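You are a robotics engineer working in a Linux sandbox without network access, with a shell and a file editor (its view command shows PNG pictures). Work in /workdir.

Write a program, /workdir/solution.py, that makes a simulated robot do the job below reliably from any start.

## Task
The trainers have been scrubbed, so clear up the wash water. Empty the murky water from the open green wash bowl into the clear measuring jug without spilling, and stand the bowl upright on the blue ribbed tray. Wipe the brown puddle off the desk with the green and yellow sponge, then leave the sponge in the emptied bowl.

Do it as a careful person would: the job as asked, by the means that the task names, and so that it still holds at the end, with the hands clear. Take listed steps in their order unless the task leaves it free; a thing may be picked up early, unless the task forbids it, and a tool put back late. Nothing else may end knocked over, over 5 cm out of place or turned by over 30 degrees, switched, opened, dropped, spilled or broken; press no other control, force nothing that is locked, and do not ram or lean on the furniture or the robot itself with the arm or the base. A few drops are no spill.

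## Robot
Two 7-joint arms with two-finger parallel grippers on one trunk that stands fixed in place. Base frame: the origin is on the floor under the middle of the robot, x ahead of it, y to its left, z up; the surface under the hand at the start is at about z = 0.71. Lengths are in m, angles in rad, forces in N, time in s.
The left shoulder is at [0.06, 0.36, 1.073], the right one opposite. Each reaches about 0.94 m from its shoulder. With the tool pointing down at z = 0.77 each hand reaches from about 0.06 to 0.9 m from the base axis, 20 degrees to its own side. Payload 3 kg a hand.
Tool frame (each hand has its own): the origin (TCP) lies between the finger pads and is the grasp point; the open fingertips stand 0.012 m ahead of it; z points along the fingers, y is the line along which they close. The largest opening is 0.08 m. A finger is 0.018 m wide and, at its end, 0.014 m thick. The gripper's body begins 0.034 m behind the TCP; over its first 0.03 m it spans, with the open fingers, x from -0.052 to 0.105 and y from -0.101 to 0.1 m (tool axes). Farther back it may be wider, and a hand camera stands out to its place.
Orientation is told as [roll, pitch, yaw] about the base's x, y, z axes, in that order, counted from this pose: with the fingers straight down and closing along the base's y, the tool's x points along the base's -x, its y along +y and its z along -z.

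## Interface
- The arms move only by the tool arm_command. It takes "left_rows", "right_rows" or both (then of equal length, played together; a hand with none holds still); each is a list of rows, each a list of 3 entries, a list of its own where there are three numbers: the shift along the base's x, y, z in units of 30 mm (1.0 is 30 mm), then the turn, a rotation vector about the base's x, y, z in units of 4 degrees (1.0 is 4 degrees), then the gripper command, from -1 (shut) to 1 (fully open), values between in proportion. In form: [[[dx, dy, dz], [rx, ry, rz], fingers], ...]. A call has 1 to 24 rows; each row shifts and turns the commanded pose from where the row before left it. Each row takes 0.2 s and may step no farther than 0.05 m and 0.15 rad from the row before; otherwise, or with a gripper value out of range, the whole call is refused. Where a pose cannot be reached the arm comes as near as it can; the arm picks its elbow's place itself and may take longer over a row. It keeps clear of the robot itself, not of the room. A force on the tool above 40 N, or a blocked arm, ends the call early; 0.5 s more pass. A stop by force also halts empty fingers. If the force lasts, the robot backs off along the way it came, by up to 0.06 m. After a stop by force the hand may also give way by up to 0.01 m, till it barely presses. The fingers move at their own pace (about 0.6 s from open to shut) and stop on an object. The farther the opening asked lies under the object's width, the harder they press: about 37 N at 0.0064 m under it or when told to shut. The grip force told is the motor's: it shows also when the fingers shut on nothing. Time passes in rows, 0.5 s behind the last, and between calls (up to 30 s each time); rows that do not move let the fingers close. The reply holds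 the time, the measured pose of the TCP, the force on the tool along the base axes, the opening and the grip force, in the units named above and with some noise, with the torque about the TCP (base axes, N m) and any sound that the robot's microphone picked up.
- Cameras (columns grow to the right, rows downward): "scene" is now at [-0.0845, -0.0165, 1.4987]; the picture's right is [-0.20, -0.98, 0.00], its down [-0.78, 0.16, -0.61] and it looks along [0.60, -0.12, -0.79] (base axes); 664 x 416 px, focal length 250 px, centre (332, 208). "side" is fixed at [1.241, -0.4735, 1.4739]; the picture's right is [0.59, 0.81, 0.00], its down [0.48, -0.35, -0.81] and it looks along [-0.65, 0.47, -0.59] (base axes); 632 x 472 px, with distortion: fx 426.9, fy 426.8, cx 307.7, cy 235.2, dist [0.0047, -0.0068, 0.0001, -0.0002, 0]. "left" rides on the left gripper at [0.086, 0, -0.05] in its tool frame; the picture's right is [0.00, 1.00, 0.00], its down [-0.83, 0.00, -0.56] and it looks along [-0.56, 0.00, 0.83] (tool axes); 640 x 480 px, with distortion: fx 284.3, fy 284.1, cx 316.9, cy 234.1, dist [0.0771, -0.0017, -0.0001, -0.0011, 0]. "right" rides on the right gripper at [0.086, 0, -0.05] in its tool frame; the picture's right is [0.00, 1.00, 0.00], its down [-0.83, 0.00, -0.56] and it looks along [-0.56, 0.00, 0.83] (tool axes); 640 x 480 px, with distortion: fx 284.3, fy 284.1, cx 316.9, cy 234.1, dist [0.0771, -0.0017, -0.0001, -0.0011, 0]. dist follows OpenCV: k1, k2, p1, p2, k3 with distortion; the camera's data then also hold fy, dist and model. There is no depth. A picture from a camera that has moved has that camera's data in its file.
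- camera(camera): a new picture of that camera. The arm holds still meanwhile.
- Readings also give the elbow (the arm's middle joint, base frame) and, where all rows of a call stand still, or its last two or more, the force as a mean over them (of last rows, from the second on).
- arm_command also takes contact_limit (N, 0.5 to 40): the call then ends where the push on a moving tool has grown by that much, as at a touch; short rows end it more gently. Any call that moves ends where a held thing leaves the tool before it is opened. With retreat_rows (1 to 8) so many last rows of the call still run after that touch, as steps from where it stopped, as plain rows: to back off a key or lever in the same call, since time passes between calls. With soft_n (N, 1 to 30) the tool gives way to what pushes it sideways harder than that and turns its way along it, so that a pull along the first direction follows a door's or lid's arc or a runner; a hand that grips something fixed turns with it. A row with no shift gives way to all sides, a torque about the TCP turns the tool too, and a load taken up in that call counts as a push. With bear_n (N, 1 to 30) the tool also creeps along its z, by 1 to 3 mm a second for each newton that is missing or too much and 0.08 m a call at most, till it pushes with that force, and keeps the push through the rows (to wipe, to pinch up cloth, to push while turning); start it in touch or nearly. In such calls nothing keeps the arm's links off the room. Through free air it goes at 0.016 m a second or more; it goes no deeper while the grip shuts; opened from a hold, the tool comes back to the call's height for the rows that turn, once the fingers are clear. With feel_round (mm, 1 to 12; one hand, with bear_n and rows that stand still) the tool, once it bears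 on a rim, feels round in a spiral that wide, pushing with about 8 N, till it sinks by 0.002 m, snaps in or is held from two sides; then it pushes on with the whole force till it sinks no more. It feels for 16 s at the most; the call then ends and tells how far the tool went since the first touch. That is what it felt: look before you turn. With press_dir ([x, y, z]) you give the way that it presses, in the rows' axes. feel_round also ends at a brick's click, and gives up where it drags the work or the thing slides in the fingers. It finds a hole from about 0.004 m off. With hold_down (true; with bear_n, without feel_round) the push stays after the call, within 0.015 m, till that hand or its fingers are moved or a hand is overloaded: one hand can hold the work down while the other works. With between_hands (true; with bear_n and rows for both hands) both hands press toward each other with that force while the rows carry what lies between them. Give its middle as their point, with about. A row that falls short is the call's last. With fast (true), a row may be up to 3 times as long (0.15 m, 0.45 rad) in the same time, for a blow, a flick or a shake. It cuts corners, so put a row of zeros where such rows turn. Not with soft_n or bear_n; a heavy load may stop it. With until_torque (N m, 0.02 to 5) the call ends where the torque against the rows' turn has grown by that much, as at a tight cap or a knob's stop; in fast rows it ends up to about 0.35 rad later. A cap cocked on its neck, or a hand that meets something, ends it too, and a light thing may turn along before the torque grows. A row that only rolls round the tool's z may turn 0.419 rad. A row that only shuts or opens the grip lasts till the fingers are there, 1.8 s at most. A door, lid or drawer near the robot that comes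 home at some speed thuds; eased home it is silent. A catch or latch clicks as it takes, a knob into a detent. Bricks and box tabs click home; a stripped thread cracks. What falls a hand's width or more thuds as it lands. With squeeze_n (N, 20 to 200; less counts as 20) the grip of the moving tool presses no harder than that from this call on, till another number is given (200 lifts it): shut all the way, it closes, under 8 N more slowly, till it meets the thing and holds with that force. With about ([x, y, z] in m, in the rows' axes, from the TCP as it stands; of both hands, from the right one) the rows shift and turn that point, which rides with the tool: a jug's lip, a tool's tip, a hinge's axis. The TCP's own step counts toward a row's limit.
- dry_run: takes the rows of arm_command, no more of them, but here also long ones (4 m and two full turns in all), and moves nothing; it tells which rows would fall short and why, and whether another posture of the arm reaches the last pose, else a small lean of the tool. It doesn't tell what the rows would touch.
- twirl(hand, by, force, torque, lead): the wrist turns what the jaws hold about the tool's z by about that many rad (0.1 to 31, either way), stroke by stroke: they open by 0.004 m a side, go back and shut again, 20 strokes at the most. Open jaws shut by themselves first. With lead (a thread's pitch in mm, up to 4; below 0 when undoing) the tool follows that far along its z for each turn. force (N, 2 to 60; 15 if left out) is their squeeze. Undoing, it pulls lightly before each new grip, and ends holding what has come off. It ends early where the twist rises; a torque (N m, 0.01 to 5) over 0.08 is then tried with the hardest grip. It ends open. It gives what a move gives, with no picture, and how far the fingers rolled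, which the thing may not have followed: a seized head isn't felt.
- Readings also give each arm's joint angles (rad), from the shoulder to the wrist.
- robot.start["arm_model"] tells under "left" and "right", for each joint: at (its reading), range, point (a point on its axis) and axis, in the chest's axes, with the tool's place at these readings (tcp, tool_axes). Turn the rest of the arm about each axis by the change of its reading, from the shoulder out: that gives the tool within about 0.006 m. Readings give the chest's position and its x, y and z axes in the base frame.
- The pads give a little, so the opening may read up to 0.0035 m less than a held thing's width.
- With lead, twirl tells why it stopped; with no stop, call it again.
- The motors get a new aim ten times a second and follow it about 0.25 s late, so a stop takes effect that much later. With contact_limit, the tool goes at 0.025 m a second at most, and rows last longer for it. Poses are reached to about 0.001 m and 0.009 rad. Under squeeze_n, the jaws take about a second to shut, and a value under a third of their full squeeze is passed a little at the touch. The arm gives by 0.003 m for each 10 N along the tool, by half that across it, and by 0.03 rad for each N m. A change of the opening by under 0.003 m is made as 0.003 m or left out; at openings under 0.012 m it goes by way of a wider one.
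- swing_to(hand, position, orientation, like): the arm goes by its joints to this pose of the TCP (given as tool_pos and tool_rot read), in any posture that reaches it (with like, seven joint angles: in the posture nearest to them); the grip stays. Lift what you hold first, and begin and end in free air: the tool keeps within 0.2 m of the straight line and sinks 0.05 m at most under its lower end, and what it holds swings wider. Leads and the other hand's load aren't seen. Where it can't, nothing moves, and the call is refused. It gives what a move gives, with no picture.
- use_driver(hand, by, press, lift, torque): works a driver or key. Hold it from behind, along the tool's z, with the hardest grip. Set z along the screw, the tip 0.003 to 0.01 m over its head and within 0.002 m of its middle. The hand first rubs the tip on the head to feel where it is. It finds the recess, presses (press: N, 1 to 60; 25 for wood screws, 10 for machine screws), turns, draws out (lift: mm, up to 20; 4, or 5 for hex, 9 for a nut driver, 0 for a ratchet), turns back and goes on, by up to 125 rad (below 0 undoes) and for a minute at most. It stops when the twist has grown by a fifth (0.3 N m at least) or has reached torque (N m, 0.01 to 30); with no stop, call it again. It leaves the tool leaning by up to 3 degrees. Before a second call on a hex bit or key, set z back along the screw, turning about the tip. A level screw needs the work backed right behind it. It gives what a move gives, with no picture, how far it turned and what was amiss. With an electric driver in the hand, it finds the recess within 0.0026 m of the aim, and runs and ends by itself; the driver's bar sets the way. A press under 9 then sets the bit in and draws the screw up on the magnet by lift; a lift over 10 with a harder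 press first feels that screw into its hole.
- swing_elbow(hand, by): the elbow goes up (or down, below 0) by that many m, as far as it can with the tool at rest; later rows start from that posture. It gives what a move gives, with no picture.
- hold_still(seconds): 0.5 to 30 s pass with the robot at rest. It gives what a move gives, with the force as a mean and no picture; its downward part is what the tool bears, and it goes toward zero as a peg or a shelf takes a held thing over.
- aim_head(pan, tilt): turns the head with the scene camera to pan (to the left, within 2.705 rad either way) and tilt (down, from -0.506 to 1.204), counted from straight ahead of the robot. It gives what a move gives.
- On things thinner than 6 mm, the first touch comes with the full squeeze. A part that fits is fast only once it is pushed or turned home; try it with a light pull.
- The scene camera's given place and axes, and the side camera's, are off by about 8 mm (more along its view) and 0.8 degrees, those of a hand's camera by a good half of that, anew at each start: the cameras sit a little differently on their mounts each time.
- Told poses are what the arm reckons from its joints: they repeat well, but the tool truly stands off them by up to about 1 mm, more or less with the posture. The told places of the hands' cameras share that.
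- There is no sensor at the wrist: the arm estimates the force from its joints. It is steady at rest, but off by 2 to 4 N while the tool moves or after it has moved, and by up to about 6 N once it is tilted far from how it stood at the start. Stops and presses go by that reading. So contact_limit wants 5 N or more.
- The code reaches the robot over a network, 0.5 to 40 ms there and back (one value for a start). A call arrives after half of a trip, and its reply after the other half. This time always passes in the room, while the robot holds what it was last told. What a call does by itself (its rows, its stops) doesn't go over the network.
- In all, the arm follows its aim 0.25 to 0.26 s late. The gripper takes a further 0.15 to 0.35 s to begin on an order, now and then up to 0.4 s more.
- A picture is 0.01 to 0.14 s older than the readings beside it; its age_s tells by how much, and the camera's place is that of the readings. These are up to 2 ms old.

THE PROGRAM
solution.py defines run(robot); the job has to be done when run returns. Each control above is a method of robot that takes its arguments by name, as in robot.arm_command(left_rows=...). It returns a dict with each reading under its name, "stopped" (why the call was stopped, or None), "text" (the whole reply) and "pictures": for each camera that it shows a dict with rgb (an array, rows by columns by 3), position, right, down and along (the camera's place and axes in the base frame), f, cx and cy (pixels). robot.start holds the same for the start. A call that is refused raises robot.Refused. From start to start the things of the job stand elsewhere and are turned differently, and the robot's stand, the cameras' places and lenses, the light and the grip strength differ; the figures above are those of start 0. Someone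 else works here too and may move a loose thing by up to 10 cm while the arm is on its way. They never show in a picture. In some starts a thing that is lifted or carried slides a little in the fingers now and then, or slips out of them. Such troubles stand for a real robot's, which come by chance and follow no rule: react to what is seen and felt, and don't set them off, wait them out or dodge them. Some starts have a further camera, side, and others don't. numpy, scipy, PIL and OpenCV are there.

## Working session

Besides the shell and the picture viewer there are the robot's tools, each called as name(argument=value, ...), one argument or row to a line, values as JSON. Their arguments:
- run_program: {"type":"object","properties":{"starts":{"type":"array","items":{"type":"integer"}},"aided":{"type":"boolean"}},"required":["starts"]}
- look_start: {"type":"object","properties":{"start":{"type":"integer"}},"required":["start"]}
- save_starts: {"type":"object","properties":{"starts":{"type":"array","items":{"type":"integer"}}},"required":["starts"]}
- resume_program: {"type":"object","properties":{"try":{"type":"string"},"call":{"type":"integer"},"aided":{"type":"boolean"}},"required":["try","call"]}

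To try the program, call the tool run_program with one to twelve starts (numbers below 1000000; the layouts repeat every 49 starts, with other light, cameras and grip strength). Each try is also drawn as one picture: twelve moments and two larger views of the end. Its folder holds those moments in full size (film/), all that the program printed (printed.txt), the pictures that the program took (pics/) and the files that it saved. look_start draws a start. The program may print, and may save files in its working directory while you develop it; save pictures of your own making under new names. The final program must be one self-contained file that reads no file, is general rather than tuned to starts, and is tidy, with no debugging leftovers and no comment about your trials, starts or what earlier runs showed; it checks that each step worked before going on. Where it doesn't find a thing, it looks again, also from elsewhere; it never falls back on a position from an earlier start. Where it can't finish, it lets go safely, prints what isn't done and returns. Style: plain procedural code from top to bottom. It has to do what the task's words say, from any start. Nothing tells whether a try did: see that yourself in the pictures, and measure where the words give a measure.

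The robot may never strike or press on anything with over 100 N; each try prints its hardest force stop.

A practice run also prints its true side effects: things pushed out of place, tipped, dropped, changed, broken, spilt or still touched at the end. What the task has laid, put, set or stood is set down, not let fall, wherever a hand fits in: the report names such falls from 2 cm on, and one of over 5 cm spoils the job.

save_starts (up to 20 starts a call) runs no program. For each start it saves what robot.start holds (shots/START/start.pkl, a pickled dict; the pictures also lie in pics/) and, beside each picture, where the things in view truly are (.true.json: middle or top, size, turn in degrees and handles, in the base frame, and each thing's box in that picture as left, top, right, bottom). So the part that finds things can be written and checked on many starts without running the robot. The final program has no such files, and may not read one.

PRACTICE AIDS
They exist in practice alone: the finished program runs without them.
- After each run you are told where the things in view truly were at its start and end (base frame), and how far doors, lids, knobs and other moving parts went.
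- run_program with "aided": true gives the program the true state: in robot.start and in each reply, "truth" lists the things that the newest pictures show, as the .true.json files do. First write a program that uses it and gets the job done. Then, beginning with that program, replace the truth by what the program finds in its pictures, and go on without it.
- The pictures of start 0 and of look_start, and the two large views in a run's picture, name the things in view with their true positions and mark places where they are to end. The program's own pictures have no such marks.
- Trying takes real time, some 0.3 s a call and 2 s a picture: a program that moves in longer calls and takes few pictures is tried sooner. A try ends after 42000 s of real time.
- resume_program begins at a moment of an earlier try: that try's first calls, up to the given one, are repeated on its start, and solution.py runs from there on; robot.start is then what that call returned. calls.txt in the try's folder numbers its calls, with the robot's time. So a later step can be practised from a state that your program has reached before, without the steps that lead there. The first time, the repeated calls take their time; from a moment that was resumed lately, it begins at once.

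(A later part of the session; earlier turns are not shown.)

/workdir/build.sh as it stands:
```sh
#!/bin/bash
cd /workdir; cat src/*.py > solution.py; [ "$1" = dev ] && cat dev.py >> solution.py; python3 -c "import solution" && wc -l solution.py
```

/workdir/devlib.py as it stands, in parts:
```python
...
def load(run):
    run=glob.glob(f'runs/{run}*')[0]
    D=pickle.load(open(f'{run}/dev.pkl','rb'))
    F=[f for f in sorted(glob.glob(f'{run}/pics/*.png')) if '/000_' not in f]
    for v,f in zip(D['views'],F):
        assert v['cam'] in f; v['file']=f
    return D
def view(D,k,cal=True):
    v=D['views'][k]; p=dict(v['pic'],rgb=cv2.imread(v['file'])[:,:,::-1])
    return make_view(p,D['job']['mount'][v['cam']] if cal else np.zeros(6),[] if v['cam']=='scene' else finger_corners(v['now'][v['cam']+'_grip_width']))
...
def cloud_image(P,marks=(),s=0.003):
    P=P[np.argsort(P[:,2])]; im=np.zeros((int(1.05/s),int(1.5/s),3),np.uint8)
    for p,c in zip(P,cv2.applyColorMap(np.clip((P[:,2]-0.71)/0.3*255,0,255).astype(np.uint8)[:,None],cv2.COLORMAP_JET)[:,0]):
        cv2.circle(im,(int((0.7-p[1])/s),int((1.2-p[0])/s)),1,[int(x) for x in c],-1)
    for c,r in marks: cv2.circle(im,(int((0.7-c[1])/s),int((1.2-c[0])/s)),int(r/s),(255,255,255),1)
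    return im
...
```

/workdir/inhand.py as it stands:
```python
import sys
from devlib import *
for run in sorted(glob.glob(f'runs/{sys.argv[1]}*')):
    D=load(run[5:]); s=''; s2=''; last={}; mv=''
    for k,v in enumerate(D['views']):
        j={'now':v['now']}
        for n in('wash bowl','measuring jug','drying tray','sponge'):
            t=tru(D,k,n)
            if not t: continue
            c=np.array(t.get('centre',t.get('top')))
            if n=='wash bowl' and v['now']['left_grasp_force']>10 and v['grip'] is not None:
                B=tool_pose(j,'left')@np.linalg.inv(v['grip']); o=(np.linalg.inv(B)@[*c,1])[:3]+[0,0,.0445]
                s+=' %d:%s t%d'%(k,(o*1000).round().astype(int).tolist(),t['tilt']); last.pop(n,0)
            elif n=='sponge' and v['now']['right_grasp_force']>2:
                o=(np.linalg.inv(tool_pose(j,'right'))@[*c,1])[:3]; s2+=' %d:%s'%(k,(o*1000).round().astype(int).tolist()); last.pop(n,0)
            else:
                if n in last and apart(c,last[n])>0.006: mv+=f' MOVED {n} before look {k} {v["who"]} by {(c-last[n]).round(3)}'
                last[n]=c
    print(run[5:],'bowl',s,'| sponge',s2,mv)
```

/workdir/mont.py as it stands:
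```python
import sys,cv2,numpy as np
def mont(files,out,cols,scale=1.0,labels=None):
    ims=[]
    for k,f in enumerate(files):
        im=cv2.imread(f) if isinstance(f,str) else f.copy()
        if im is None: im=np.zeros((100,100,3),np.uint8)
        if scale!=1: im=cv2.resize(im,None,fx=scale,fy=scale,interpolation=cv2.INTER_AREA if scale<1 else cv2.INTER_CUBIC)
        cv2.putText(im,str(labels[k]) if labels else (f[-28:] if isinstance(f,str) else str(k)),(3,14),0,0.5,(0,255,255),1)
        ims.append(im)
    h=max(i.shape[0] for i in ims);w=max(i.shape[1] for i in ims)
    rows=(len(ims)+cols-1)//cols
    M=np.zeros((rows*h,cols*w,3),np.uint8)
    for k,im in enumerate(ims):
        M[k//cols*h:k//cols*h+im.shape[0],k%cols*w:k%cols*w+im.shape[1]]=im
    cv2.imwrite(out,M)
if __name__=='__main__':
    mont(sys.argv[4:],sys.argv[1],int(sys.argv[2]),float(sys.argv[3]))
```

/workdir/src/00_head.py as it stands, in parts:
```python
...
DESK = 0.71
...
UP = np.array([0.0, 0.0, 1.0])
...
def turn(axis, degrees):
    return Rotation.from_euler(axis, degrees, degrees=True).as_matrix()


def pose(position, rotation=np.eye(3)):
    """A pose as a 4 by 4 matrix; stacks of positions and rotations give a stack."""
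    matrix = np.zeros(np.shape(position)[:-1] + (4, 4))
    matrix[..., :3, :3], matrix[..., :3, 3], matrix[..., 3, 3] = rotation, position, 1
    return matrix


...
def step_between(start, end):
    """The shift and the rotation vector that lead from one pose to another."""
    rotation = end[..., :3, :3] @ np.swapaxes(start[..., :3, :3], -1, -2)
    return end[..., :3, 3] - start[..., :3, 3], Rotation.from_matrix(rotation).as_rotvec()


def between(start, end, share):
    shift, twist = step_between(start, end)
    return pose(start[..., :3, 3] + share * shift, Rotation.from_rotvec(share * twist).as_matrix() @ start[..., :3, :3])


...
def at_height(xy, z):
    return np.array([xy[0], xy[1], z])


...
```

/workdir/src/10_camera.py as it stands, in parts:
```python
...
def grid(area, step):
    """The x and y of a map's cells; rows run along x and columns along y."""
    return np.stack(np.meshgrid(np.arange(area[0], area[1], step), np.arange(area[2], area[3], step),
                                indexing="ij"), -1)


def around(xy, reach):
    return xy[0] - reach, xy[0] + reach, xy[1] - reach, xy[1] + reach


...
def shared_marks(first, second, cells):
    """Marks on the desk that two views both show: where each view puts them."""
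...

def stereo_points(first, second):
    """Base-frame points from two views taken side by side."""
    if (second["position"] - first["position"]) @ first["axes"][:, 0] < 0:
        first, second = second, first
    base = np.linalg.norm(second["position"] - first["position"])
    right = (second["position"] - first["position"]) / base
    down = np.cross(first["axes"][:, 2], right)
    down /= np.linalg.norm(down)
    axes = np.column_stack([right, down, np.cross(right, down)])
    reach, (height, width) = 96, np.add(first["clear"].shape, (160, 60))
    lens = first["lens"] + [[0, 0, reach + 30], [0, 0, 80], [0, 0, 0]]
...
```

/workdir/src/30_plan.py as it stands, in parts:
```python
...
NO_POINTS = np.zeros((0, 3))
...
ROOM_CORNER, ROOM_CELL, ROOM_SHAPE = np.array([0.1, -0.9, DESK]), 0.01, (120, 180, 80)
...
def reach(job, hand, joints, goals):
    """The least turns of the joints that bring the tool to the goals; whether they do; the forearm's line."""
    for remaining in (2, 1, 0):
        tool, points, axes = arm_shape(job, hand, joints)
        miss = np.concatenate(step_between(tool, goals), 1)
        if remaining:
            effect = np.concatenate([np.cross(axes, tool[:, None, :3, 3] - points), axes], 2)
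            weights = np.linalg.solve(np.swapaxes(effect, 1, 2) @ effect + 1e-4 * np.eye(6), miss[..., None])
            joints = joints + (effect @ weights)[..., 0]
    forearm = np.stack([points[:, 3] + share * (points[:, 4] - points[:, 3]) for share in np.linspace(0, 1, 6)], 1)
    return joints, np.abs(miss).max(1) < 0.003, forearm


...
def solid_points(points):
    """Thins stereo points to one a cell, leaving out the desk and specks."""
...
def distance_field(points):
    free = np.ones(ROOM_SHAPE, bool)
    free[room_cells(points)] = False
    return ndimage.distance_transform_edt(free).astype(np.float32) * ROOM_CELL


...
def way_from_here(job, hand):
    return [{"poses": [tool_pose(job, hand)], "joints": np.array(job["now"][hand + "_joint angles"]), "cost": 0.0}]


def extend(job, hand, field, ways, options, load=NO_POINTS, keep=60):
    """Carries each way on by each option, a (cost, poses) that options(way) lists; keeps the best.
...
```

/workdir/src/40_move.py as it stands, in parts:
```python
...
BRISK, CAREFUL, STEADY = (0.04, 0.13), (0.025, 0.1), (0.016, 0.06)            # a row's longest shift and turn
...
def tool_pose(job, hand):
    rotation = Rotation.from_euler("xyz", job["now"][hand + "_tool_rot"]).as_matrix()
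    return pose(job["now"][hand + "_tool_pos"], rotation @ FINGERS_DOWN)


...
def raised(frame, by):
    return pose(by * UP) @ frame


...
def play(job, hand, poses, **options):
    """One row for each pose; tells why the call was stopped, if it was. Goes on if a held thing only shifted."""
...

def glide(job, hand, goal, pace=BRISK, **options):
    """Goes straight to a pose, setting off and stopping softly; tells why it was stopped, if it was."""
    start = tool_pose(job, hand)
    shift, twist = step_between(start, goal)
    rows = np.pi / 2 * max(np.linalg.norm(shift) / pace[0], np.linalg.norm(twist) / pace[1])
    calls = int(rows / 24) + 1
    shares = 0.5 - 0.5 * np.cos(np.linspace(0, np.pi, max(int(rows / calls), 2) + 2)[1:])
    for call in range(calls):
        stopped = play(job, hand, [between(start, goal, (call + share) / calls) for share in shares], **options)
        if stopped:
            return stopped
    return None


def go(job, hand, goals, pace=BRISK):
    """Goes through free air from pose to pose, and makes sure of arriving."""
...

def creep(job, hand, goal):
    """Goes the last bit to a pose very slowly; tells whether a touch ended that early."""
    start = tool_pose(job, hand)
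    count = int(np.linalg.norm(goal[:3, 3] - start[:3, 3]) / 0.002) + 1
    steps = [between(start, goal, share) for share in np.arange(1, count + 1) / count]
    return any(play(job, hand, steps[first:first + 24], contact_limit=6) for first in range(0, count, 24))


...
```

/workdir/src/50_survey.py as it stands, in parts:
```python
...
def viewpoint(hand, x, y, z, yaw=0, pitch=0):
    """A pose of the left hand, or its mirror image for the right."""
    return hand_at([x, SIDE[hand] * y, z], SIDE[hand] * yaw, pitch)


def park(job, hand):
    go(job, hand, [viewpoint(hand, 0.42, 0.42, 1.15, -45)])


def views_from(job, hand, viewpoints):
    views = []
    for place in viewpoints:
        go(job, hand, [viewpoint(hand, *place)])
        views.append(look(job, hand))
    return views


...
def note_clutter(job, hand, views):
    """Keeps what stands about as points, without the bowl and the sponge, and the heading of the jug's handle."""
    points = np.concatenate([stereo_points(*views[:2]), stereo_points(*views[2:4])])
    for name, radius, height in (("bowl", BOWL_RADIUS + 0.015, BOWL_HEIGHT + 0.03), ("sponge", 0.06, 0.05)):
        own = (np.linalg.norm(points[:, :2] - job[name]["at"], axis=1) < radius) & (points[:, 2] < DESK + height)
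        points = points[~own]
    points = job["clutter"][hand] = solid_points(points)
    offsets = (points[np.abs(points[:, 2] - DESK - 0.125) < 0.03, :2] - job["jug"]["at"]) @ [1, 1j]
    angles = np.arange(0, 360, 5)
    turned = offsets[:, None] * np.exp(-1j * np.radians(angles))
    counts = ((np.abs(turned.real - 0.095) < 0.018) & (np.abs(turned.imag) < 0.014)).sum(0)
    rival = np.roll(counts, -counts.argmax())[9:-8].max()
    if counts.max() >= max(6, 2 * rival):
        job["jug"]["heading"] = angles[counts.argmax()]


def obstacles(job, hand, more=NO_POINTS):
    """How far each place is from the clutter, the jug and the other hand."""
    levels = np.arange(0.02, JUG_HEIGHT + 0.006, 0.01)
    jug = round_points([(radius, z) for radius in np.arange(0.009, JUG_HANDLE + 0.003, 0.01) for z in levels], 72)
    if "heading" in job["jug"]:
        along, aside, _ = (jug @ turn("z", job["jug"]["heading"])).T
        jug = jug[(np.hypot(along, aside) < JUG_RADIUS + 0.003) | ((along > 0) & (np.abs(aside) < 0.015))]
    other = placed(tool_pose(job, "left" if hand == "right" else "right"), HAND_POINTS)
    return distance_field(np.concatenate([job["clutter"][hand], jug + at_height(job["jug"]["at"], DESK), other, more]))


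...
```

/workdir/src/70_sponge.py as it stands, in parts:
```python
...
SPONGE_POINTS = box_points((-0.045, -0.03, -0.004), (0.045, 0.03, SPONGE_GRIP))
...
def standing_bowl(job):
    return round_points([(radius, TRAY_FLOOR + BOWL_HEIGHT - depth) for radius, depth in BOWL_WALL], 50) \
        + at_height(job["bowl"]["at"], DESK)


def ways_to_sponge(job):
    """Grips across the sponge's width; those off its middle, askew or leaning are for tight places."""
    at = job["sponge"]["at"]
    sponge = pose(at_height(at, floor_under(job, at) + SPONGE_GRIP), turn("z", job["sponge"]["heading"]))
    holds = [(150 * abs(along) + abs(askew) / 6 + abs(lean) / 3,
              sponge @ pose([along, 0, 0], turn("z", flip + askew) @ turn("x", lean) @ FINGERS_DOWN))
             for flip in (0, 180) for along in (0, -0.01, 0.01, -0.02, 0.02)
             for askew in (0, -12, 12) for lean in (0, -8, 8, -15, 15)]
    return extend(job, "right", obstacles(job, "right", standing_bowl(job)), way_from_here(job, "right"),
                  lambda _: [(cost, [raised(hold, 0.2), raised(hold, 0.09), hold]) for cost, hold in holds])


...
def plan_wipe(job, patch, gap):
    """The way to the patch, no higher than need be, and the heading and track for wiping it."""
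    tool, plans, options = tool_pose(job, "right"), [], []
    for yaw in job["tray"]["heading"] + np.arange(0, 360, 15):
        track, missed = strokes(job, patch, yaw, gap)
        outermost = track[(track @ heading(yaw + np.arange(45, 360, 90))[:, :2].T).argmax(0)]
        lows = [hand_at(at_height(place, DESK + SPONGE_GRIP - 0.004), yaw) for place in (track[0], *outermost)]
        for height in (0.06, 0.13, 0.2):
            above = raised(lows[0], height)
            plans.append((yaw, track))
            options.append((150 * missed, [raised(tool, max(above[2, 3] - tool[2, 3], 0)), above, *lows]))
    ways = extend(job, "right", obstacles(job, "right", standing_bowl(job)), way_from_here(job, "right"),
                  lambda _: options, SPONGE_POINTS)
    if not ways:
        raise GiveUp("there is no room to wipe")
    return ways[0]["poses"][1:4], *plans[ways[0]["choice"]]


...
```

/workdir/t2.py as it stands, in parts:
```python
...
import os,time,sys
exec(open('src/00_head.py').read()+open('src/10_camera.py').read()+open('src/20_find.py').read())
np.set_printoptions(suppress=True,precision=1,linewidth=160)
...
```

View /workdir/v/a.png

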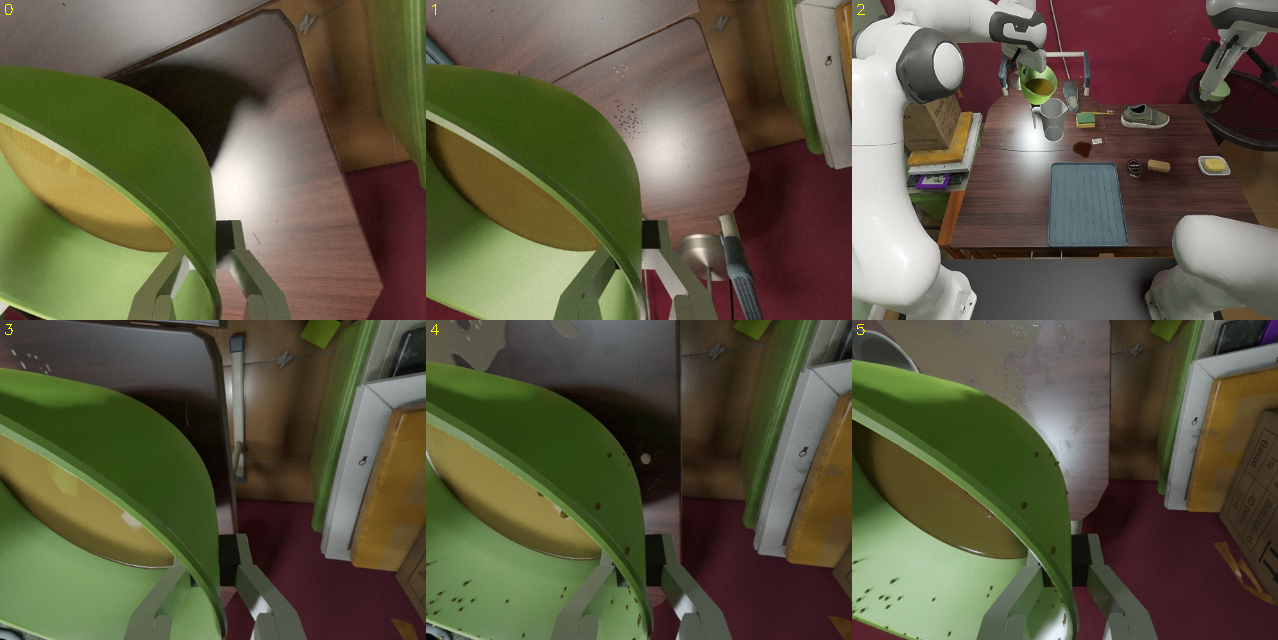

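```bash
cd /workdir && python3 - <<'EOF'
p='src/10_camera.py'; s=open(p).read()
s=s.replace('''def stereo_points(first, second):
    """Base-frame points from two views taken side by side."""
''','''def aligned(view, other):
    """The view, turned a little so that it agrees with the other about the marks on the desk."""
    marks = shared_marks(view, other, grid(around(view["position"], 0.4), 0.0015))
    if len(marks) < 10:
        return view
    rays = np.dstack([marks, np.full(marks.shape[:2], DESK)]) - view["position"]
    rays, weights = rays / np.linalg.norm(rays, axis=2, keepdims=True), None
    for _ in range(10):
        rotation = Rotation.align_vectors(rays[:, 1], rays[:, 0], weights)[0]
        weights = 1 / (1 + ((rotation.apply(rays[:, 0]) - rays[:, 1]) ** 2).sum(1) / 0.001 ** 2)
    return dict(view, axes=rotation.as_matrix() @ view["axes"])


def stereo_points(first, second):
    """Base-frame points from two views taken side by side."""
    second = aligned(second, first)
''')
open(p,'w').write(s)

p='src/30_plan.py'; s=open(p).read()
s=s.replace('for remaining in (2, 1, 0):','for remaining in (3, 2, 1, 0):').replace('np.abs(miss).max(1) < 0.003, forearm','(np.abs(miss) < np.repeat([0.003, 0.02], 3)).all(1), forearm')
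open(p,'w').write(s)

p='src/40_move.py'; s=open(p).read()
old=s[s.index("def glide"):s.index("def go(")]
new='''def glide(job, hand, goal, pace=BRISK):
    """Goes straight to a pose, setting off and stopping softly; tells why it was stopped, if it was."""
    for _ in range(10):
        start = tool_pose(job, hand)
        shift, twist = step_between(start, goal)
        rows = np.pi / 2 * max(np.linalg.norm(shift) / pace[0], np.linalg.norm(twist) / pace[1])
        calls = int(rows / 24) + 1
        shares = 0.5 - 0.5 * np.cos(np.linspace(0, np.pi, max(int(rows / calls), 2) + 2)[1:])
        stopped = play(job, hand, [between(start, goal, share / calls) for share in shares])
        if stopped or calls == 1:
            return stopped
    return "out of reach"


'''
s=s.replace(old,new)
s=s.replace('''def creep(''','''def travel(job, hand, goal):
    """Goes to a pose high above the desk, turning the hand the long way round if the wrist needs that."""
    half = between(tool_pose(job, hand), goal, 0.5)
    detour = pose(half[:3, 3], turn("z", 180) @ half[:3, :3])
    ways = extend(job, hand, np.ones(ROOM_SHAPE), way_from_here(job, hand),
                  lambda _: [(0, [half, goal]), (0, [detour, goal])])
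    go(job, hand, [detour, goal] if ways and ways[0]["choice"] else [goal])


def creep(''')
open(p,'w').write(s)

p='src/50_survey.py'; s=open(p).read()
s=s.replace('go(job, hand, [viewpoint(hand, 0.42, 0.42, 1.15, -45)])','travel(job, hand, viewpoint(hand, 0.42, 0.42, 1.15, -45))').replace('go(job, hand, [viewpoint(hand, *place)])','travel(job, hand, viewpoint(hand, *place))')
s=s.replace('''        job["jug"]["heading"] = angles[counts.argmax()]''','''        job["jug"].setdefault("heading", angles[counts.argmax()])''')
open(p,'w').write(s)
EOF
cat > t11.py <<'EOF'
from devlib import *
ims=[]
for r in sorted(glob.glob('runs/023_*')):
    D=load(r[5:]); V=D['views']; s=''; t=time.time()
    idx=[k for k in range(len(V)-3) if V[k]['who']=='views_from' and abs(V[k]['now'][V[k]['cam']+'_tool_pos'][0]-.54)<.005 and abs(V[k]['now'][V[k]['cam']+'_tool_pos'][2]-1.16)<.005]
    for k in idx:
        A=[]
        for a in(k,k+2):
            n=len(shared_marks(view(D,a),view(D,a+1),grid(around(view(D,a)['position'],.4),.0015)))
            P=stereo_points(view(D,a),view(D,a+1)); A.append(P); P=P[(np.abs(P[:,2]-DESK)<.08)&(P[:,0]>.3)&(P[:,0]<.9)&(np.abs(P[:,1]+.1)<.45)]
            h,e=np.histogram(P[:,2]-DESK,np.arange(-.08,.08,.002)); h=ndimage.gaussian_filter1d(h*1.,2)
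            s+=' %s%+3.0f(%d)'%(V[a]['cam'][0],(e[h.argmax()]+.001)*1e3,n)
        if r[-3:] in('120','130') and k in(idx[0],idx[-1]): ims.append(cloud_image(solid_points(np.concatenate(A)),[],0.0024))
    print(r[5:],s,'%.1f'%((time.time()-t)/len(idx)))
mont(ims,'v/a.png',2)
EOF
python3 t11.py
```

```text
023_start106  l -1(168) l +5(93) r +1(196) r +5(189) r +1(196) r +9(191) 1.0
023_start116  l +1(145) l +5(115) r -1(198) r +7(131) 1.0
023_start120  l -1(137) l +1(108) r+11(199) r +9(189) r +1(200) r +5(197) 1.1
023_start124  l -3(149) l +5(163) r +1(200) r +5(191) l -1(93) l +3(166) r +1(196) r +5(194) 1.0
023_start125  l -1(167) l +9(122) r +5(199) r +5(196) r +3(200) r +7(191) 1.0
023_start126  l +7(95) l +5(131) r -1(200) r +1(144) r -1(200) r +9(124) 1.0
023_start127  l +1(124) l +5(129) r +1(198) r +5(169) r +9(197) r +9(165) 1.0
023_start128  l +3(152) l +9(121) r +3(195) r +5(176) r +1(198) r+11(189) 1.0
023_start129  l +1(156) l +3(121) r +9(156) r +7(143) r +9(164) r +7(144) 1.0
023_start130  l -1(145) l +3(148) r +1(197) r +7(196) r +1(200) r+11(188) r +1(198) r +9(187) 1.0
023_start131  l -1(167) l +1(89) r +3(197) r +7(193) r -1(199) r +3(193) 1.0
023_start132  l +1(170) l +7(121) r -1(197) r +5(176) r +1(198) r +7(165) 1.0
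```

View /workdir/v/a.png

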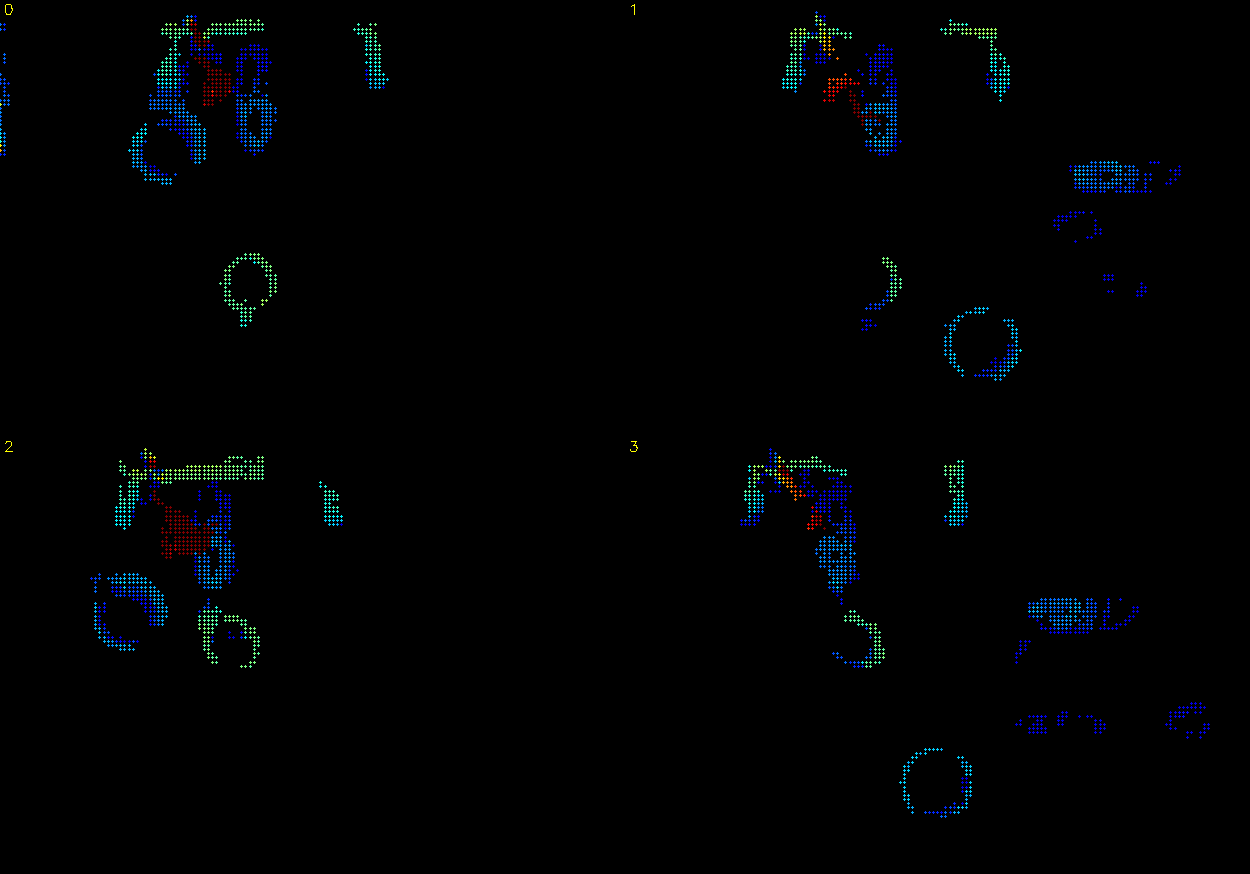

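```bash
cd /workdir; sed -n "/== take_sponge/,/== wipe/p" runs/023_start130/log.txt | grep -v -E "score|views_from" | cut -c1-250; python3 inhand.py 023 | grep -o "MOVED.*" | cut -c1-300; grep -c . runs/023_start130/log.txt; grep brown runs/023_*/log.txt | grep -v LOOK | cut -c1-150
```

```text
== take_sponge 128.8
== look_again 128.8
  play right 10  t 131.3 [0.54, -0.3195, 1.1596] [0.0, -15.0, 0.0] F [0.1, 2.9, 0.5] T [-0.49, 0.2, -0.13] w 0.08 0.0 q [-0.4, -0.44, 0.44, 2.32, 0.22, 0.97, -0.08]  
  play right 3  t 132.4 [0.56, -0.2675, 1.1808] [0.0, -15.0, 0.0] F [0.3, 0.3, 3.3] T [-0.2, 0.07, 0.05] w 0.08 0.0 q [-0.39, -0.37, 0.52, 2.2, 0.18, 1.01, 0.05]  
  play right 7  t 134.4 [0.4901, -0.2671, 1.1398] [-1.0, 14.0, -0.0] F [0.4, 0.4, 1.4] T [-0.01, 0.16, 0.18] w 0.08 0.1 q [-0.38, -0.26, 0.52, 2.1, 0.14, 1.51, 0.09]  
  play right 3  t 135.5 [0.4645, -0.32, 1.1303] [0.0, 14.0, 0.0] F [0.3, -0.1, 0.1] T [-0.03, 0.1, 0.12] w 0.08 0.0 q [-0.44, -0.36, 0.46, 2.22, 0.16, 1.5, -0.05]  
  play right 10  t 138.0 [0.4204, -0.4196, 1.1496] [-0.0, 0.0, 45.0] F [0.8, 0.4, 0.3] T [0.01, 0.28, 0.08] w 0.08 0.1 q [-0.34, -0.62, 0.14, 2.46, 0.09, 1.3, -1.03]  
 find sponge 4 {'at': [0.6626, -0.2904], 'heading': 58.0}
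 extend 0 0.1s
== look_again 138.0
  play right 10  t 141.2 [0.5402, -0.3201, 1.1593] [0.0, -15.0, 0.0] F [-0.1, 3.0, 0.8] T [-0.49, 0.14, 0.07] w 0.08 0.1 q [-0.43, -0.44, 0.46, 2.32, 0.23, 0.97, -0.09]  
  play right 3  t 142.4 [0.5596, -0.2667, 1.1801] [-0.0, -15.0, 0.0] F [0.7, 0.7, 2.6] T [-0.14, 0.26, 0.02] w 0.08 0.1 q [-0.45, -0.38, 0.57, 2.2, 0.2, 1.02, 0.03]  
  play right 7  t 144.3 [0.4901, -0.2674, 1.1405] [-0.0, 14.0, -0.0] F [1.9, 0.9, -0.1] T [-0.14, 0.29, 0.29] w 0.08 0.1 q [-0.44, -0.26, 0.57, 2.09, 0.16, 1.51, 0.07]  
  play right 3  t 145.4 [0.4651, -0.3198, 1.1302] [0.0, 14.0, -0.0] F [1.2, 0.7, 1.4] T [-0.06, 0.16, 0.28] w 0.08 0.2 q [-0.46, -0.35, 0.48, 2.21, 0.16, 1.5, -0.05]  
  play right 10  t 147.9 [0.4196, -0.4209, 1.1497] [-0.0, 0.0, 45.0] F [3.0, 1.5, -0.5] T [-0.22, 0.5, 0.08] w 0.08 0.1 q [-0.36, -0.63, 0.16, 2.46, 0.09, 1.31, -1.05]  
 find sponge 4 {'at': [0.6629, -0.2905], 'heading': 58.0}
 extend 16 0.1s 10.18 [-0.06  0.74  0.13  2.   -0.9   0.3  -0.14]
  play right 14  t 151.9 [0.664, -0.2898, 0.9377] [-15.0, -0.0, 58.0] F [0.0, 1.0, 1.1] T [-0.34, 0.21, 0.15] w 0.08 0.0 q [-0.22, 0.3, 0.37, 2.12, -0.48, 0.59, -0.5]  
  play right 5  t 153.4 [0.6621, -0.2901, 0.8276] [-15.0, 0.0, 58.0] F [-0.3, 0.7, 1.3] T [-0.19, 0.11, 0.08] w 0.08 0.1 q [-0.15, 0.52, 0.26, 2.1, -0.74, 0.42, -0.29]  
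LOOK 35 right take_sponge 153.4 | bowl [0.369, -0.05, 0.762] 0 -106.0 |  jug [0.714, 0.157, 0.782] 0 45.0 | tray [0.37, -0.05, 0.719] 0 -90.0 | onge [0.664, -0.292, 0.726]  
 find sponge 1 {'at': [0.6624, -0.2933], 'heading': 56.0}
  play right 3  t 154.6 [0.6621, -0.2938, 0.7839] [-15.0, -0.0, 58.0] F [1.0, 0.6, 0.1] T [-0.25, 0.28, 0.03] w 0.08 0.0 q [-0.11, 0.62, 0.18, 2.06, -0.82, 0.34, -0.22]  
  play right 23 {'contact_limit': 6} t 159.7 [0.6623, -0.294, 0.7378] [-15.0, -0.0, 58.0] F [0.6, -2.8, 1.4] T [-0.03, 0.22, 0.28] w 0.08 0.1 q [-0.06, 0.73, 0.12, 2.0, -0.87, 0.29, -0.16]  
  play right 5  t 162.3 [0.6624, -0.2941, 0.7384] [-15.0, -0.0, 58.0] F [1.4, 0.1, 5.0] T [-0.08, 0.3, 0.06] w 0.0397 6.5 q [-0.05, 0.73, 0.11, 2.0, -0.88, 0.28, -0.16]  
  play right 3  t 163.5 [0.6618, -0.2938, 0.7768] [-15.0, -0.0, 58.0] F [0.1, 1.6, 0.8] T [-0.23, 0.15, -0.02] w 0.0395 6.1 q [-0.1, 0.64, 0.17, 2.05, -0.82, 0.34, -0.22]  
== wipe 163.5
211
runs/023_start106/log.txt: brown [(2162, [0.621, -0.154])]
runs/023_start106/log.txt: brown []
runs/023_start116/log.txt: brown [(2373, [0.669, -0.156])]
runs/023_start120/log.txt: brown [(2397, [0.62, -0.155])]
runs/023_start124/log.txt: brown [(2351, [0.621, -0.055]), (5, [0.844, -0.244])]
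runs/023_start124/log.txt: brown []
runs/023_start125/log.txt: brown [(2268, [0.62, -0.104])]
runs/023_start125/log.txt: brown []
runs/023_start126/log.txt: brown [(2295, [0.668, -0.055]), (22, [0.252, 0.345])]
runs/023_start126/log.txt: brown []
runs/023_start127/log.txt: brown [(2357, [0.666, -0.106]), (39, [0.252, 0.327]), (8, [0.254, 0.341])]
runs/023_start127/log.txt: brown []
runs/023_start128/log.txt: brown [(2290, [0.622, -0.155])]
runs/023_start128/log.txt: brown []
runs/023_start129/log.txt: brown [(2313, [0.671, -0.054]), (4, [0.25, 0.335])]
runs/023_start129/log.txt: brown []
runs/023_start130/log.txt: brown [(2351, [0.619, -0.055])]
runs/023_start130/log.txt: brown [(46, [0.559, -0.064])]
runs/023_start130/log.txt: brown []
runs/023_start131/log.txt: brown [(2284, [0.622, -0.155])]
runs/023_start131/log.txt: brown []
runs/023_start132/log.txt: brown [(2304, [0.672, -0.106])]
runs/023_start132/log.txt: brown []
```

```bash
cd /workdir && python3 - <<'EOF'
p='src/50_survey.py'; s=open(p).read()
s=s.replace('''def obstacles(job, hand, more=NO_POINTS):
    """How far each place is from the clutter, the jug and the other hand."""''','''def obstacles(job, hand, more=NO_POINTS, sunk=0.0):
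    """How far each place is from the clutter (taken as lower by sunk than it looked), the jug and the other hand."""''')
s=s.replace('''    return distance_field(np.concatenate([job["clutter"][hand], jug + at_height(job["jug"]["at"], DESK), other, more]))''','''    jug += at_height(job["jug"]["at"], DESK)
    return distance_field(np.concatenate([job["clutter"][hand] - sunk * UP, jug, other, more]))''')
open(p,'w').write(s)
p='src/70_sponge.py'; s=open(p).read()
s=s.replace('''def ways_to_sponge(job):''','''def ways_among_clutter(job, options, load=NO_POINTS):
    """Ways for the right hand; the heights of low things are rough, so they are eased if they leave none."""
    for sunk in (0.0, 0.01, 0.025, 0.05):
        ways = extend(job, "right", obstacles(job, "right", standing_bowl(job), sunk), way_from_here(job, "right"),
                      lambda _: options, load)
        if ways:
            break
    return ways


def ways_to_sponge(job):''')
s=s.replace('''    return extend(job, "right", obstacles(job, "right", standing_bowl(job)), way_from_here(job, "right"),
                  lambda _: [(cost, [raised(hold, 0.2), raised(hold, 0.09), hold]) for cost, hold in holds])''','''    return ways_among_clutter(job, [(cost, [raised(hold, 0.2), raised(hold, 0.09), hold]) for cost, hold in holds])''')
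s=s.replace('''    ways = extend(job, "right", obstacles(job, "right", standing_bowl(job)), way_from_here(job, "right"),
                  lambda _: options, SPONGE_POINTS)''','''    ways = ways_among_clutter(job, options, SPONGE_POINTS)''')
open(p,'w').write(s)
EOF
./build.sh dev
```

```text
1265 solution.py
```

run_program(
  starts=[116,120,131,133,134,135,136,137,114,62],
)

```text
start 116: the program ran to its end; ended at 202 s after 112 calls; force stops 0; side effects: none; picture: runs/024_start116/film.png
truly, at the start (base frame, m): wash bowl middle [0.919, 0.264, 0.755], turned -12.0 degrees; measuring jug middle [0.755, 0.036, 0.782], turned -129.0 degrees; drying tray top [0.42, -0.15, 0.717], turned -90.0 degrees; sponge middle [0.705, -0.41, 0.726]; drying tray middle [0.42, -0.15, 0.719], turned -90.0 degrees; black tin lid middle [0.558, -0.385, 0.727], turned -90.0 degrees; black polish tin middle [0.558, -0.385, 0.719], turned -90.0 degrees
truly, at the end (base frame, m): wash bowl middle [0.422, -0.151, 0.762], turned -113.0 degrees; measuring jug middle [0.755, 0.036, 0.782], turned -129.0 degrees; drying tray top [0.42, -0.15, 0.717], turned -90.0 degrees; sponge middle [0.42, -0.153, 0.741]; tripod column middle [0.45, 0.84, 1.246], slid to 0.0009 (shut 0.0, open 0.38); black tin lid middle [0.558, -0.385, 0.727], turned -90.0 degrees; nail brush middle [0.56, -0.495, 0.727], turned -102.0 degrees
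truly, parts that move: left desk drawer slides from 0 (shut) to 260 (open) mm: 0 at the start, 0 to 0 on the way, 0 at the end; lamp head turns from 0 (shut) to 30 (open) degrees: 0.1 at the start, 0.1 to 0.1 on the way, 0.1 at the end; lamp switch turns from 0 (shut) to 60 (open) degrees: 60 at the start, 60 to 60 on the way, 60 at the end; tripod column slides from 0 (shut) to 380 (open) mm: 0.9 at the start, 0.9 to 0.9 on the way, 0.9 at the end; insole ball turns from -50 (shut) to 65 (open) degrees: -0 at the start, -0 to -0 on the way, -0 at the end; insole ball turns from -50 (shut) to 65 (open) degrees: -0 at the start, -0 to -0 on the way, -0 at the end; right desk drawer slides from 0 (shut) to 260 (open) mm: 0 at the start, 0 to 0 on the way, 0 at the end

start 120: the program ran to its end; ended at 198 s after 132 calls; force stops 0; side effects: spilled 449 ml or g; paper wad was pushed out of place; sponge was laid on the spill, not wiped over it; something was spilt; picture: runs/024_start120/film.png
truly, at the start (base frame, m): wash bowl middle [0.846, 0.299, 0.755], turned 10.0 degrees; measuring jug middle [0.503, 0.107, 0.782], turned 173.0 degrees; drying tray top [0.37, -0.15, 0.717], turned -90.0 degrees; sponge middle [0.651, -0.384, 0.726]; lamp head middle [0.978, 0.164, 1.054], turned to 0.1 degrees (shut 0.0, open 30.0); lamp switch middle [1.028, 0.186, 1.127], turned to 60.0 degrees (shut 0.0, open 60.0)
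truly, at the end (base frame, m): wash bowl middle [0.71, 0.445, 0.045], turned -1.0 degrees; measuring jug middle [0.503, 0.107, 0.782], turned 173.0 degrees; drying tray top [0.37, -0.15, 0.717], turned -90.0 degrees; sponge middle [0.651, -0.384, 0.726]; black tin lid middle [0.508, -0.385, 0.727], turned -90.0 degrees; nail brush middle [0.51, -0.495, 0.727], turned -102.0 degrees; black polish tin middle [0.508, -0.385, 0.72], turned -90.0 degrees
truly, parts that move: lamp head turns from 0 (shut) to 30 (open) degrees: 0.1 at the start, 0.1 to 0.1 on the way, 0.1 at the end; lamp switch turns from 0 (shut) to 60 (open) degrees: 60 at the start, 60 to 60 on the way, 60 at the end; left desk drawer slides from 0 (shut) to 260 (open) mm: 0 at the start, 0 to 0 on the way, 0 at the end
The bowl slipped out of the fingers; water may have been spilt
Not done: emptying the bowl into the jug, standing the bowl on the tray, wiping up the puddle, leaving the sponge in the bowl; the bowl could not be taken

start 131: the program ran to its end; ended at 202 s after 112 calls; force stops 0; side effects: none; picture: runs/024_start131/film.png
truly, at the start (base frame, m): wash bowl middle [0.815, 0.288, 0.755], turned 53.0 degrees; measuring jug middle [0.489, 0.235, 0.782], turned 51.0 degrees; drying tray top [0.325, -0.128, 0.717], turned -178.0 degrees; sponge middle [0.653, -0.374, 0.726]
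truly, at the end (base frame, m): wash bowl middle [0.323, -0.127, 0.762], turned -56.0 degrees; measuring jug middle [0.489, 0.235, 0.782], turned 52.0 degrees; drying tray top [0.325, -0.128, 0.717], turned -178.0 degrees; sponge middle [0.32, -0.127, 0.741]; black tin lid middle [0.508, -0.385, 0.727], turned -90.0 degrees; nail brush middle [0.51, -0.495, 0.727], turned -102.0 degrees; black polish tin middle [0.508, -0.385, 0.719], turned -90.0 degrees
truly, parts that move: lamp head turns from 0 (shut) to 30 (open) degrees: 0.1 at the start, 0.1 to 0.1 on the way, 0.1 at the end; lamp switch turns from 0 (shut) to 60 (open) degrees: 60 at the start, 60 to 60 on the way, 60 at the end; left desk drawer slides from 0 (shut) to 260 (open) mm: 0 at the start, 0 to 0 on the way, 0 at the end; right desk drawer slides from 0 (shut) to 260 (open) mm: 0 at the start, 0 to 0 on the way, 0 at the end; insole ball turns from -50 (shut) to 65 (open) degrees: -0 at the start, -0 to -0 on the way, -0 at the end

start 133: the program ran to its end; ended at 203 s after 112 calls; force stops 0; side effects: none; picture: runs/024_start133/film.png
truly, at the start (base frame, m): wash bowl middle [0.823, 0.395, 0.755], turned 20.0 degrees; measuring jug middle [0.475, 0.215, 0.782], turned 1.0 degrees; drying tray top [0.37, -0.05, 0.717], turned -90.0 degrees; sponge middle [0.748, -0.103, 0.726]
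truly, at the end (base frame, m): wash bowl middle [0.368, -0.051, 0.762], turned -119.0 degrees; measuring jug middle [0.475, 0.215, 0.782], turned 1.0 degrees; drying tray top [0.37, -0.05, 0.717], turned -90.0 degrees; sponge middle [0.369, -0.05, 0.742]; nail brush middle [0.51, -0.395, 0.727], turned -102.0 degrees; black tin lid middle [0.508, -0.285, 0.727], turned -90.0 degrees
truly, parts that move: lamp head turns from 0 (shut) to 30 (open) degrees: 0.1 at the start, 0.1 to 0.1 on the way, 0.1 at the end; left desk drawer slides from 0 (shut) to 260 (open) mm: 0 at the start, 0 to 0 on the way, 0 at the end; lamp switch turns from 0 (shut) to 60 (open) degrees: 60 at the start, 60 to 60 on the way, 60 at the end; right desk drawer slides from 0 (shut) to 260 (open) mm: 0 at the start, 0 to 0 on the way, 0 at the end; insole ball turns from -50 (shut) to 65 (open) degrees: -0 at the start, -0 to -0 on the way, -0 at the end; insole ball turns from -50 (shut) to 65 (open) degrees: -0 at the start, -0 to -0 on the way, -0 at the end; insole toe turns from -50 (shut) to 65 (open) degrees: -0 at the start, -0 to -0 on the way, -0 at the end; insole toe turns from -50 (shut) to 65 (open) degrees: -0 at the start, -0 to -0 on the way, -0 at the end

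start 134: the program ran to its end; ended at 199 s after 113 calls; force stops 0; side effects: none; picture: runs/024_start134/film.png
truly, at the start (base frame, m): wash bowl middle [0.734, 0.306, 0.755], turned 16.0 degrees; measuring jug middle [0.347, 0.184, 0.782], turned 159.0 degrees; drying tray top [0.403, -0.098, 0.717], turned -2.0 degrees; sponge middle [0.653, -0.455, 0.726]
truly, at the end (base frame, m): wash bowl middle [0.371, -0.098, 0.762], turned -81.0 degrees; measuring jug middle [0.347, 0.184, 0.782], turned 159.0 degrees; drying tray top [0.403, -0.098, 0.717], turned -2.0 degrees; sponge middle [0.373, -0.097, 0.741]; nail brush middle [0.51, -0.445, 0.727], turned -102.0 degrees; black tin lid middle [0.508, -0.335, 0.727], turned -90.0 degrees; black polish tin middle [0.508, -0.335, 0.719], turned -90.0 degrees
truly, parts that move: lamp head turns from 0 (shut) to 30 (open) degrees: 0.1 at the start, 0.1 to 0.1 on the way, 0.1 at the end; left desk drawer slides from 0 (shut) to 260 (open) mm: 0 at the start, 0 to 0 on the way, 0 at the end; lamp switch turns from 0 (shut) to 60 (open) degrees: 60 at the start, 60 to 60 on the way, 60 at the end; right desk drawer slides from 0 (shut) to 260 (open) mm: 0 at the start, 0 to 0 on the way, 0 at the end; insole ball turns from -50 (shut) to 65 (open) degrees: -0 at the start, -0 to -0 on the way, -0 at the end; insole ball turns from -50 (shut) to 65 (open) degrees: -0 at the start, -0 to -0 on the way, -0 at the end

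start 135: the program ran to its end; ended at 199 s after 113 calls; force stops 0; side effects: none; picture: runs/024_start135/film.png
truly, at the start (base frame, m): wash bowl middle [0.753, 0.401, 0.755], turned -85.0 degrees; measuring jug middle [0.441, 0.342, 0.782], turned -65.0 degrees; drying tray top [0.333, -0.049, 0.717], turned -178.0 degrees; sponge middle [0.609, -0.317, 0.726]; black tin lid middle [0.508, -0.285, 0.727], turned -90.0 degrees; black polish tin middle [0.508, -0.285, 0.719], turned -90.0 degrees; sticker middle [0.662, -0.13, 0.71], turned -80.0 degrees
truly, at the end (base frame, m): wash bowl middle [0.332, -0.052, 0.762], turned 179.0 degrees; measuring jug middle [0.441, 0.342, 0.782], turned -65.0 degrees; drying tray top [0.333, -0.049, 0.717], turned -178.0 degrees; sponge middle [0.331, -0.051, 0.742]; nail brush middle [0.51, -0.395, 0.727], turned -102.0 degrees
truly, parts that move: lamp head turns from 0 (shut) to 30 (open) degrees: 0.1 at the start, 0.1 to 0.1 on the way, 0.1 at the end; left desk drawer slides from 0 (shut) to 260 (open) mm: 0 at the start, 0 to 0 on the way, 0 at the end; right desk drawer slides from 0 (shut) to 260 (open) mm: 0 at the start, 0 to 0 on the way, 0 at the end; insole ball turns from -50 (shut) to 65 (open) degrees: -0 at the start, -0 to -0 on the way, -0 at the end

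start 136: the program ran to its end; ended at 201 s after 112 calls; force stops 0; side effects: none; picture: runs/024_start136/film.png
truly, at the start (base frame, m): wash bowl middle [0.879, 0.292, 0.755], turned -90.0 degrees; measuring jug middle [0.432, 0.216, 0.782], turned 166.0 degrees; drying tray top [0.35, -0.08, 0.717], turned 174.0 degrees; sponge middle [0.74, -0.094, 0.726]; sticker middle [0.662, -0.18, 0.71], turned -81.0 degrees
truly, at the end (base frame, m): wash bowl middle [0.346, -0.084, 0.762], turned 153.0 degrees; measuring jug middle [0.432, 0.216, 0.782], turned 166.0 degrees; drying tray top [0.35, -0.08, 0.717], turned 174.0 degrees; sponge middle [0.346, -0.082, 0.742]; nail brush middle [0.51, -0.445, 0.727], turned -102.0 degrees; black tin lid middle [0.508, -0.335, 0.727], turned -90.0 degrees; black polish tin middle [0.508, -0.335, 0.719], turned -90.0 degrees
truly, parts that move: lamp head turns from 0 (shut) to 30 (open) degrees: 0.1 at the start, 0.1 to 0.1 on the way, 0.1 at the end; left desk drawer slides from 0 (shut) to 260 (open) mm: 0 at the start, 0 to 0 on the way, 0 at the end; lamp switch turns from 0 (shut) to 60 (open) degrees: 60 at the start, 60 to 60 on the way, 60 at the end; insole ball turns from -50 (shut) to 65 (open) degrees: -0 at the start, -0 to -0 on the way, -0 at the end; right desk drawer slides from 0 (shut) to 260 (open) mm: 0 at the start, 0 to 0 on the way, 0 at the end; insole ball turns from -50 (shut) to 65 (open) degrees: -0 at the start, -0 to -0 on the way, -0 at the end; insole ball turns from -50 (shut) to 65 (open) degrees: -0 at the start, -0 to -0 on the way, -0 at the end; insole toe turns from -50 (shut) to 65 (open) degrees: -0 at the start, -0 to -0 on the way, -0 at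 the end

start 137: the program ran to its end; ended at 197 s after 111 calls; force stops 0; side effects: none; picture: runs/024_start137/film.png
truly, at the start (base frame, m): wash bowl middle [0.769, 0.274, 0.755], turned -126.0 degrees; measuring jug middle [0.48, 0.197, 0.782], turned -74.0 degrees; drying tray top [0.37, -0.15, 0.717], turned -90.0 degrees; sponge middle [0.621, -0.357, 0.726]; lamp head middle [0.978, 0.164, 1.054], turned to 0.1 degrees (shut 0.0, open 30.0)
truly, at the end (base frame, m): wash bowl middle [0.369, -0.149, 0.762], turned 144.0 degrees; measuring jug middle [0.48, 0.197, 0.782], turned -74.0 degrees; drying tray top [0.37, -0.15, 0.717], turned -90.0 degrees; sponge middle [0.369, -0.15, 0.742]; tripod column middle [0.4, 0.84, 1.246], slid to 0.0009 (shut 0.0, open 0.38); black tin lid middle [0.508, -0.385, 0.727], turned -90.0 degrees; nail brush middle [0.51, -0.495, 0.727], turned -102.0 degrees; black polish tin middle [0.508, -0.385, 0.719], turned -90.0 degrees
truly, parts that move: lamp head turns from 0 (shut) to 30 (open) degrees: 0.1 at the start, 0.1 to 0.1 on the way, 0.1 at the end; lamp switch turns from 0 (shut) to 60 (open) degrees: 60 at the start, 60 to 60 on the way, 60 at the end; tripod column slides from 0 (shut) to 380 (open) mm: 0.9 at the start, 0.9 to 0.9 on the way, 0.9 at the end; left desk drawer slides from 0 (shut) to 260 (open) mm: 0 at the start, 0 to 0 on the way, 0 at the end; right desk drawer slides from 0 (shut) to 260 (open) mm: 0 at the start, 0 to 0 on the way, 0 at the end; insole ball turns from -50 (shut) to 65 (open) degrees: -0 at the start, -0 to -0 on the way, -0 at the end

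start 114: the program ran to its end; ended at 207 s after 114 calls; force stops 0; side effects: none; picture: runs/024_start114/film.png
truly, at the start (base frame, m): wash bowl middle [0.946, 0.307, 0.755], turned -103.0 degrees; measuring jug middle [0.707, 0.203, 0.782], turned -104.0 degrees; drying tray top [0.396, -0.001, 0.717], turned -85.0 degrees; sponge middle [0.667, -0.348, 0.726]
truly, at the end (base frame, m): wash bowl middle [0.413, -0.029, 0.762], turned 148.0 degrees; measuring jug middle [0.707, 0.203, 0.782], turned -104.0 degrees; drying tray top [0.396, -0.001, 0.717], turned -85.0 degrees; sponge middle [0.412, -0.028, 0.742]; nail brush middle [0.56, -0.445, 0.727], turned -102.0 degrees
truly, parts that move: left desk drawer slides from 0 (shut) to 260 (open) mm: 0 at the start, 0 to 0 on the way, 0 at the end; lamp head turns from 0 (shut) to 30 (open) degrees: 0.1 at the start, 0.1 to 0.1 on the way, 0.1 at the end; lamp switch turns from 0 (shut) to 60 (open) degrees: 60 at the start, 60 to 60 on the way, 60 at the end; insole ball turns from -50 (shut) to 65 (open) degrees: -0 at the start, -0 to -0 on the way, -0 at the end; insole toe turns from -50 (shut) to 65 (open) degrees: -0 at the start, -0 to -0 on the way, -0 at the end; insole toe turns from -50 (shut) to 65 (open) degrees: -0 at the start, -0 to -0 on the way, -0 at the end; insole toe turns from -50 (shut) to 65 (open) degrees: -0 at the start, -0 to -0 on the way, -0 at the end; right desk drawer slides from 0 (shut) to 260 (open) mm: 0 at the start, 0 to 0 on the way, 0 at the end

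start 62: the program ran to its end; ended at 224 s after 127 calls; force stops 0; side effects: none; picture: runs/024_start62/film.png
truly, at the start (base frame, m): wash bowl middle [0.863, 0.382, 0.755], turned 84.0 degrees; measuring jug middle [0.651, 0.329, 0.782], turned 106.0 degrees; drying tray top [0.344, -0.027, 0.717], turned 0.0 degrees; sponge middle [0.619, -0.378, 0.726]; black tin lid middle [0.508, -0.285, 0.727], turned -90.0 degrees; sticker middle [0.662, -0.13, 0.71], turned -81.0 degrees
truly, at the end (base frame, m): wash bowl middle [0.343, -0.027, 0.762], turned -16.0 degrees; measuring jug middle [0.651, 0.329, 0.782], turned 106.0 degrees; drying tray top [0.344, -0.027, 0.717], turned 0.0 degrees; sponge middle [0.341, -0.028, 0.742]; nail brush middle [0.51, -0.395, 0.727], turned -102.0 degrees; black tin lid middle [0.508, -0.285, 0.727], turned -90.0 degrees
truly, parts that move: lamp head turns from 0 (shut) to 30 (open) degrees: 0.1 at the start, 0.1 to 0.1 on the way, 0.1 at the end; left desk drawer slides from 0 (shut) to 260 (open) mm: 0 at the start, 0 to 0 on the way, 0 at the end; lamp switch turns from 0 (shut) to 60 (open) degrees: 60 at the start, 60 to 60 on the way, 60 at the end; right desk drawer slides from 0 (shut) to 260 (open) mm: 0 at the start, 0 to 0 on the way, 0 at the end; insole ball turns from -50 (shut) to 65 (open) degrees: -0 at the start, -0 to -0 on the way, -0 at the end; insole ball turns from -50 (shut) to 65 (open) degrees: -0 at the start, -0 to -0 on the way, -0 at the end; insole ball turns from -50 (shut) to 65 (open) degrees: -0 at the start, -0 to -0 on the way, -0 at the end
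```

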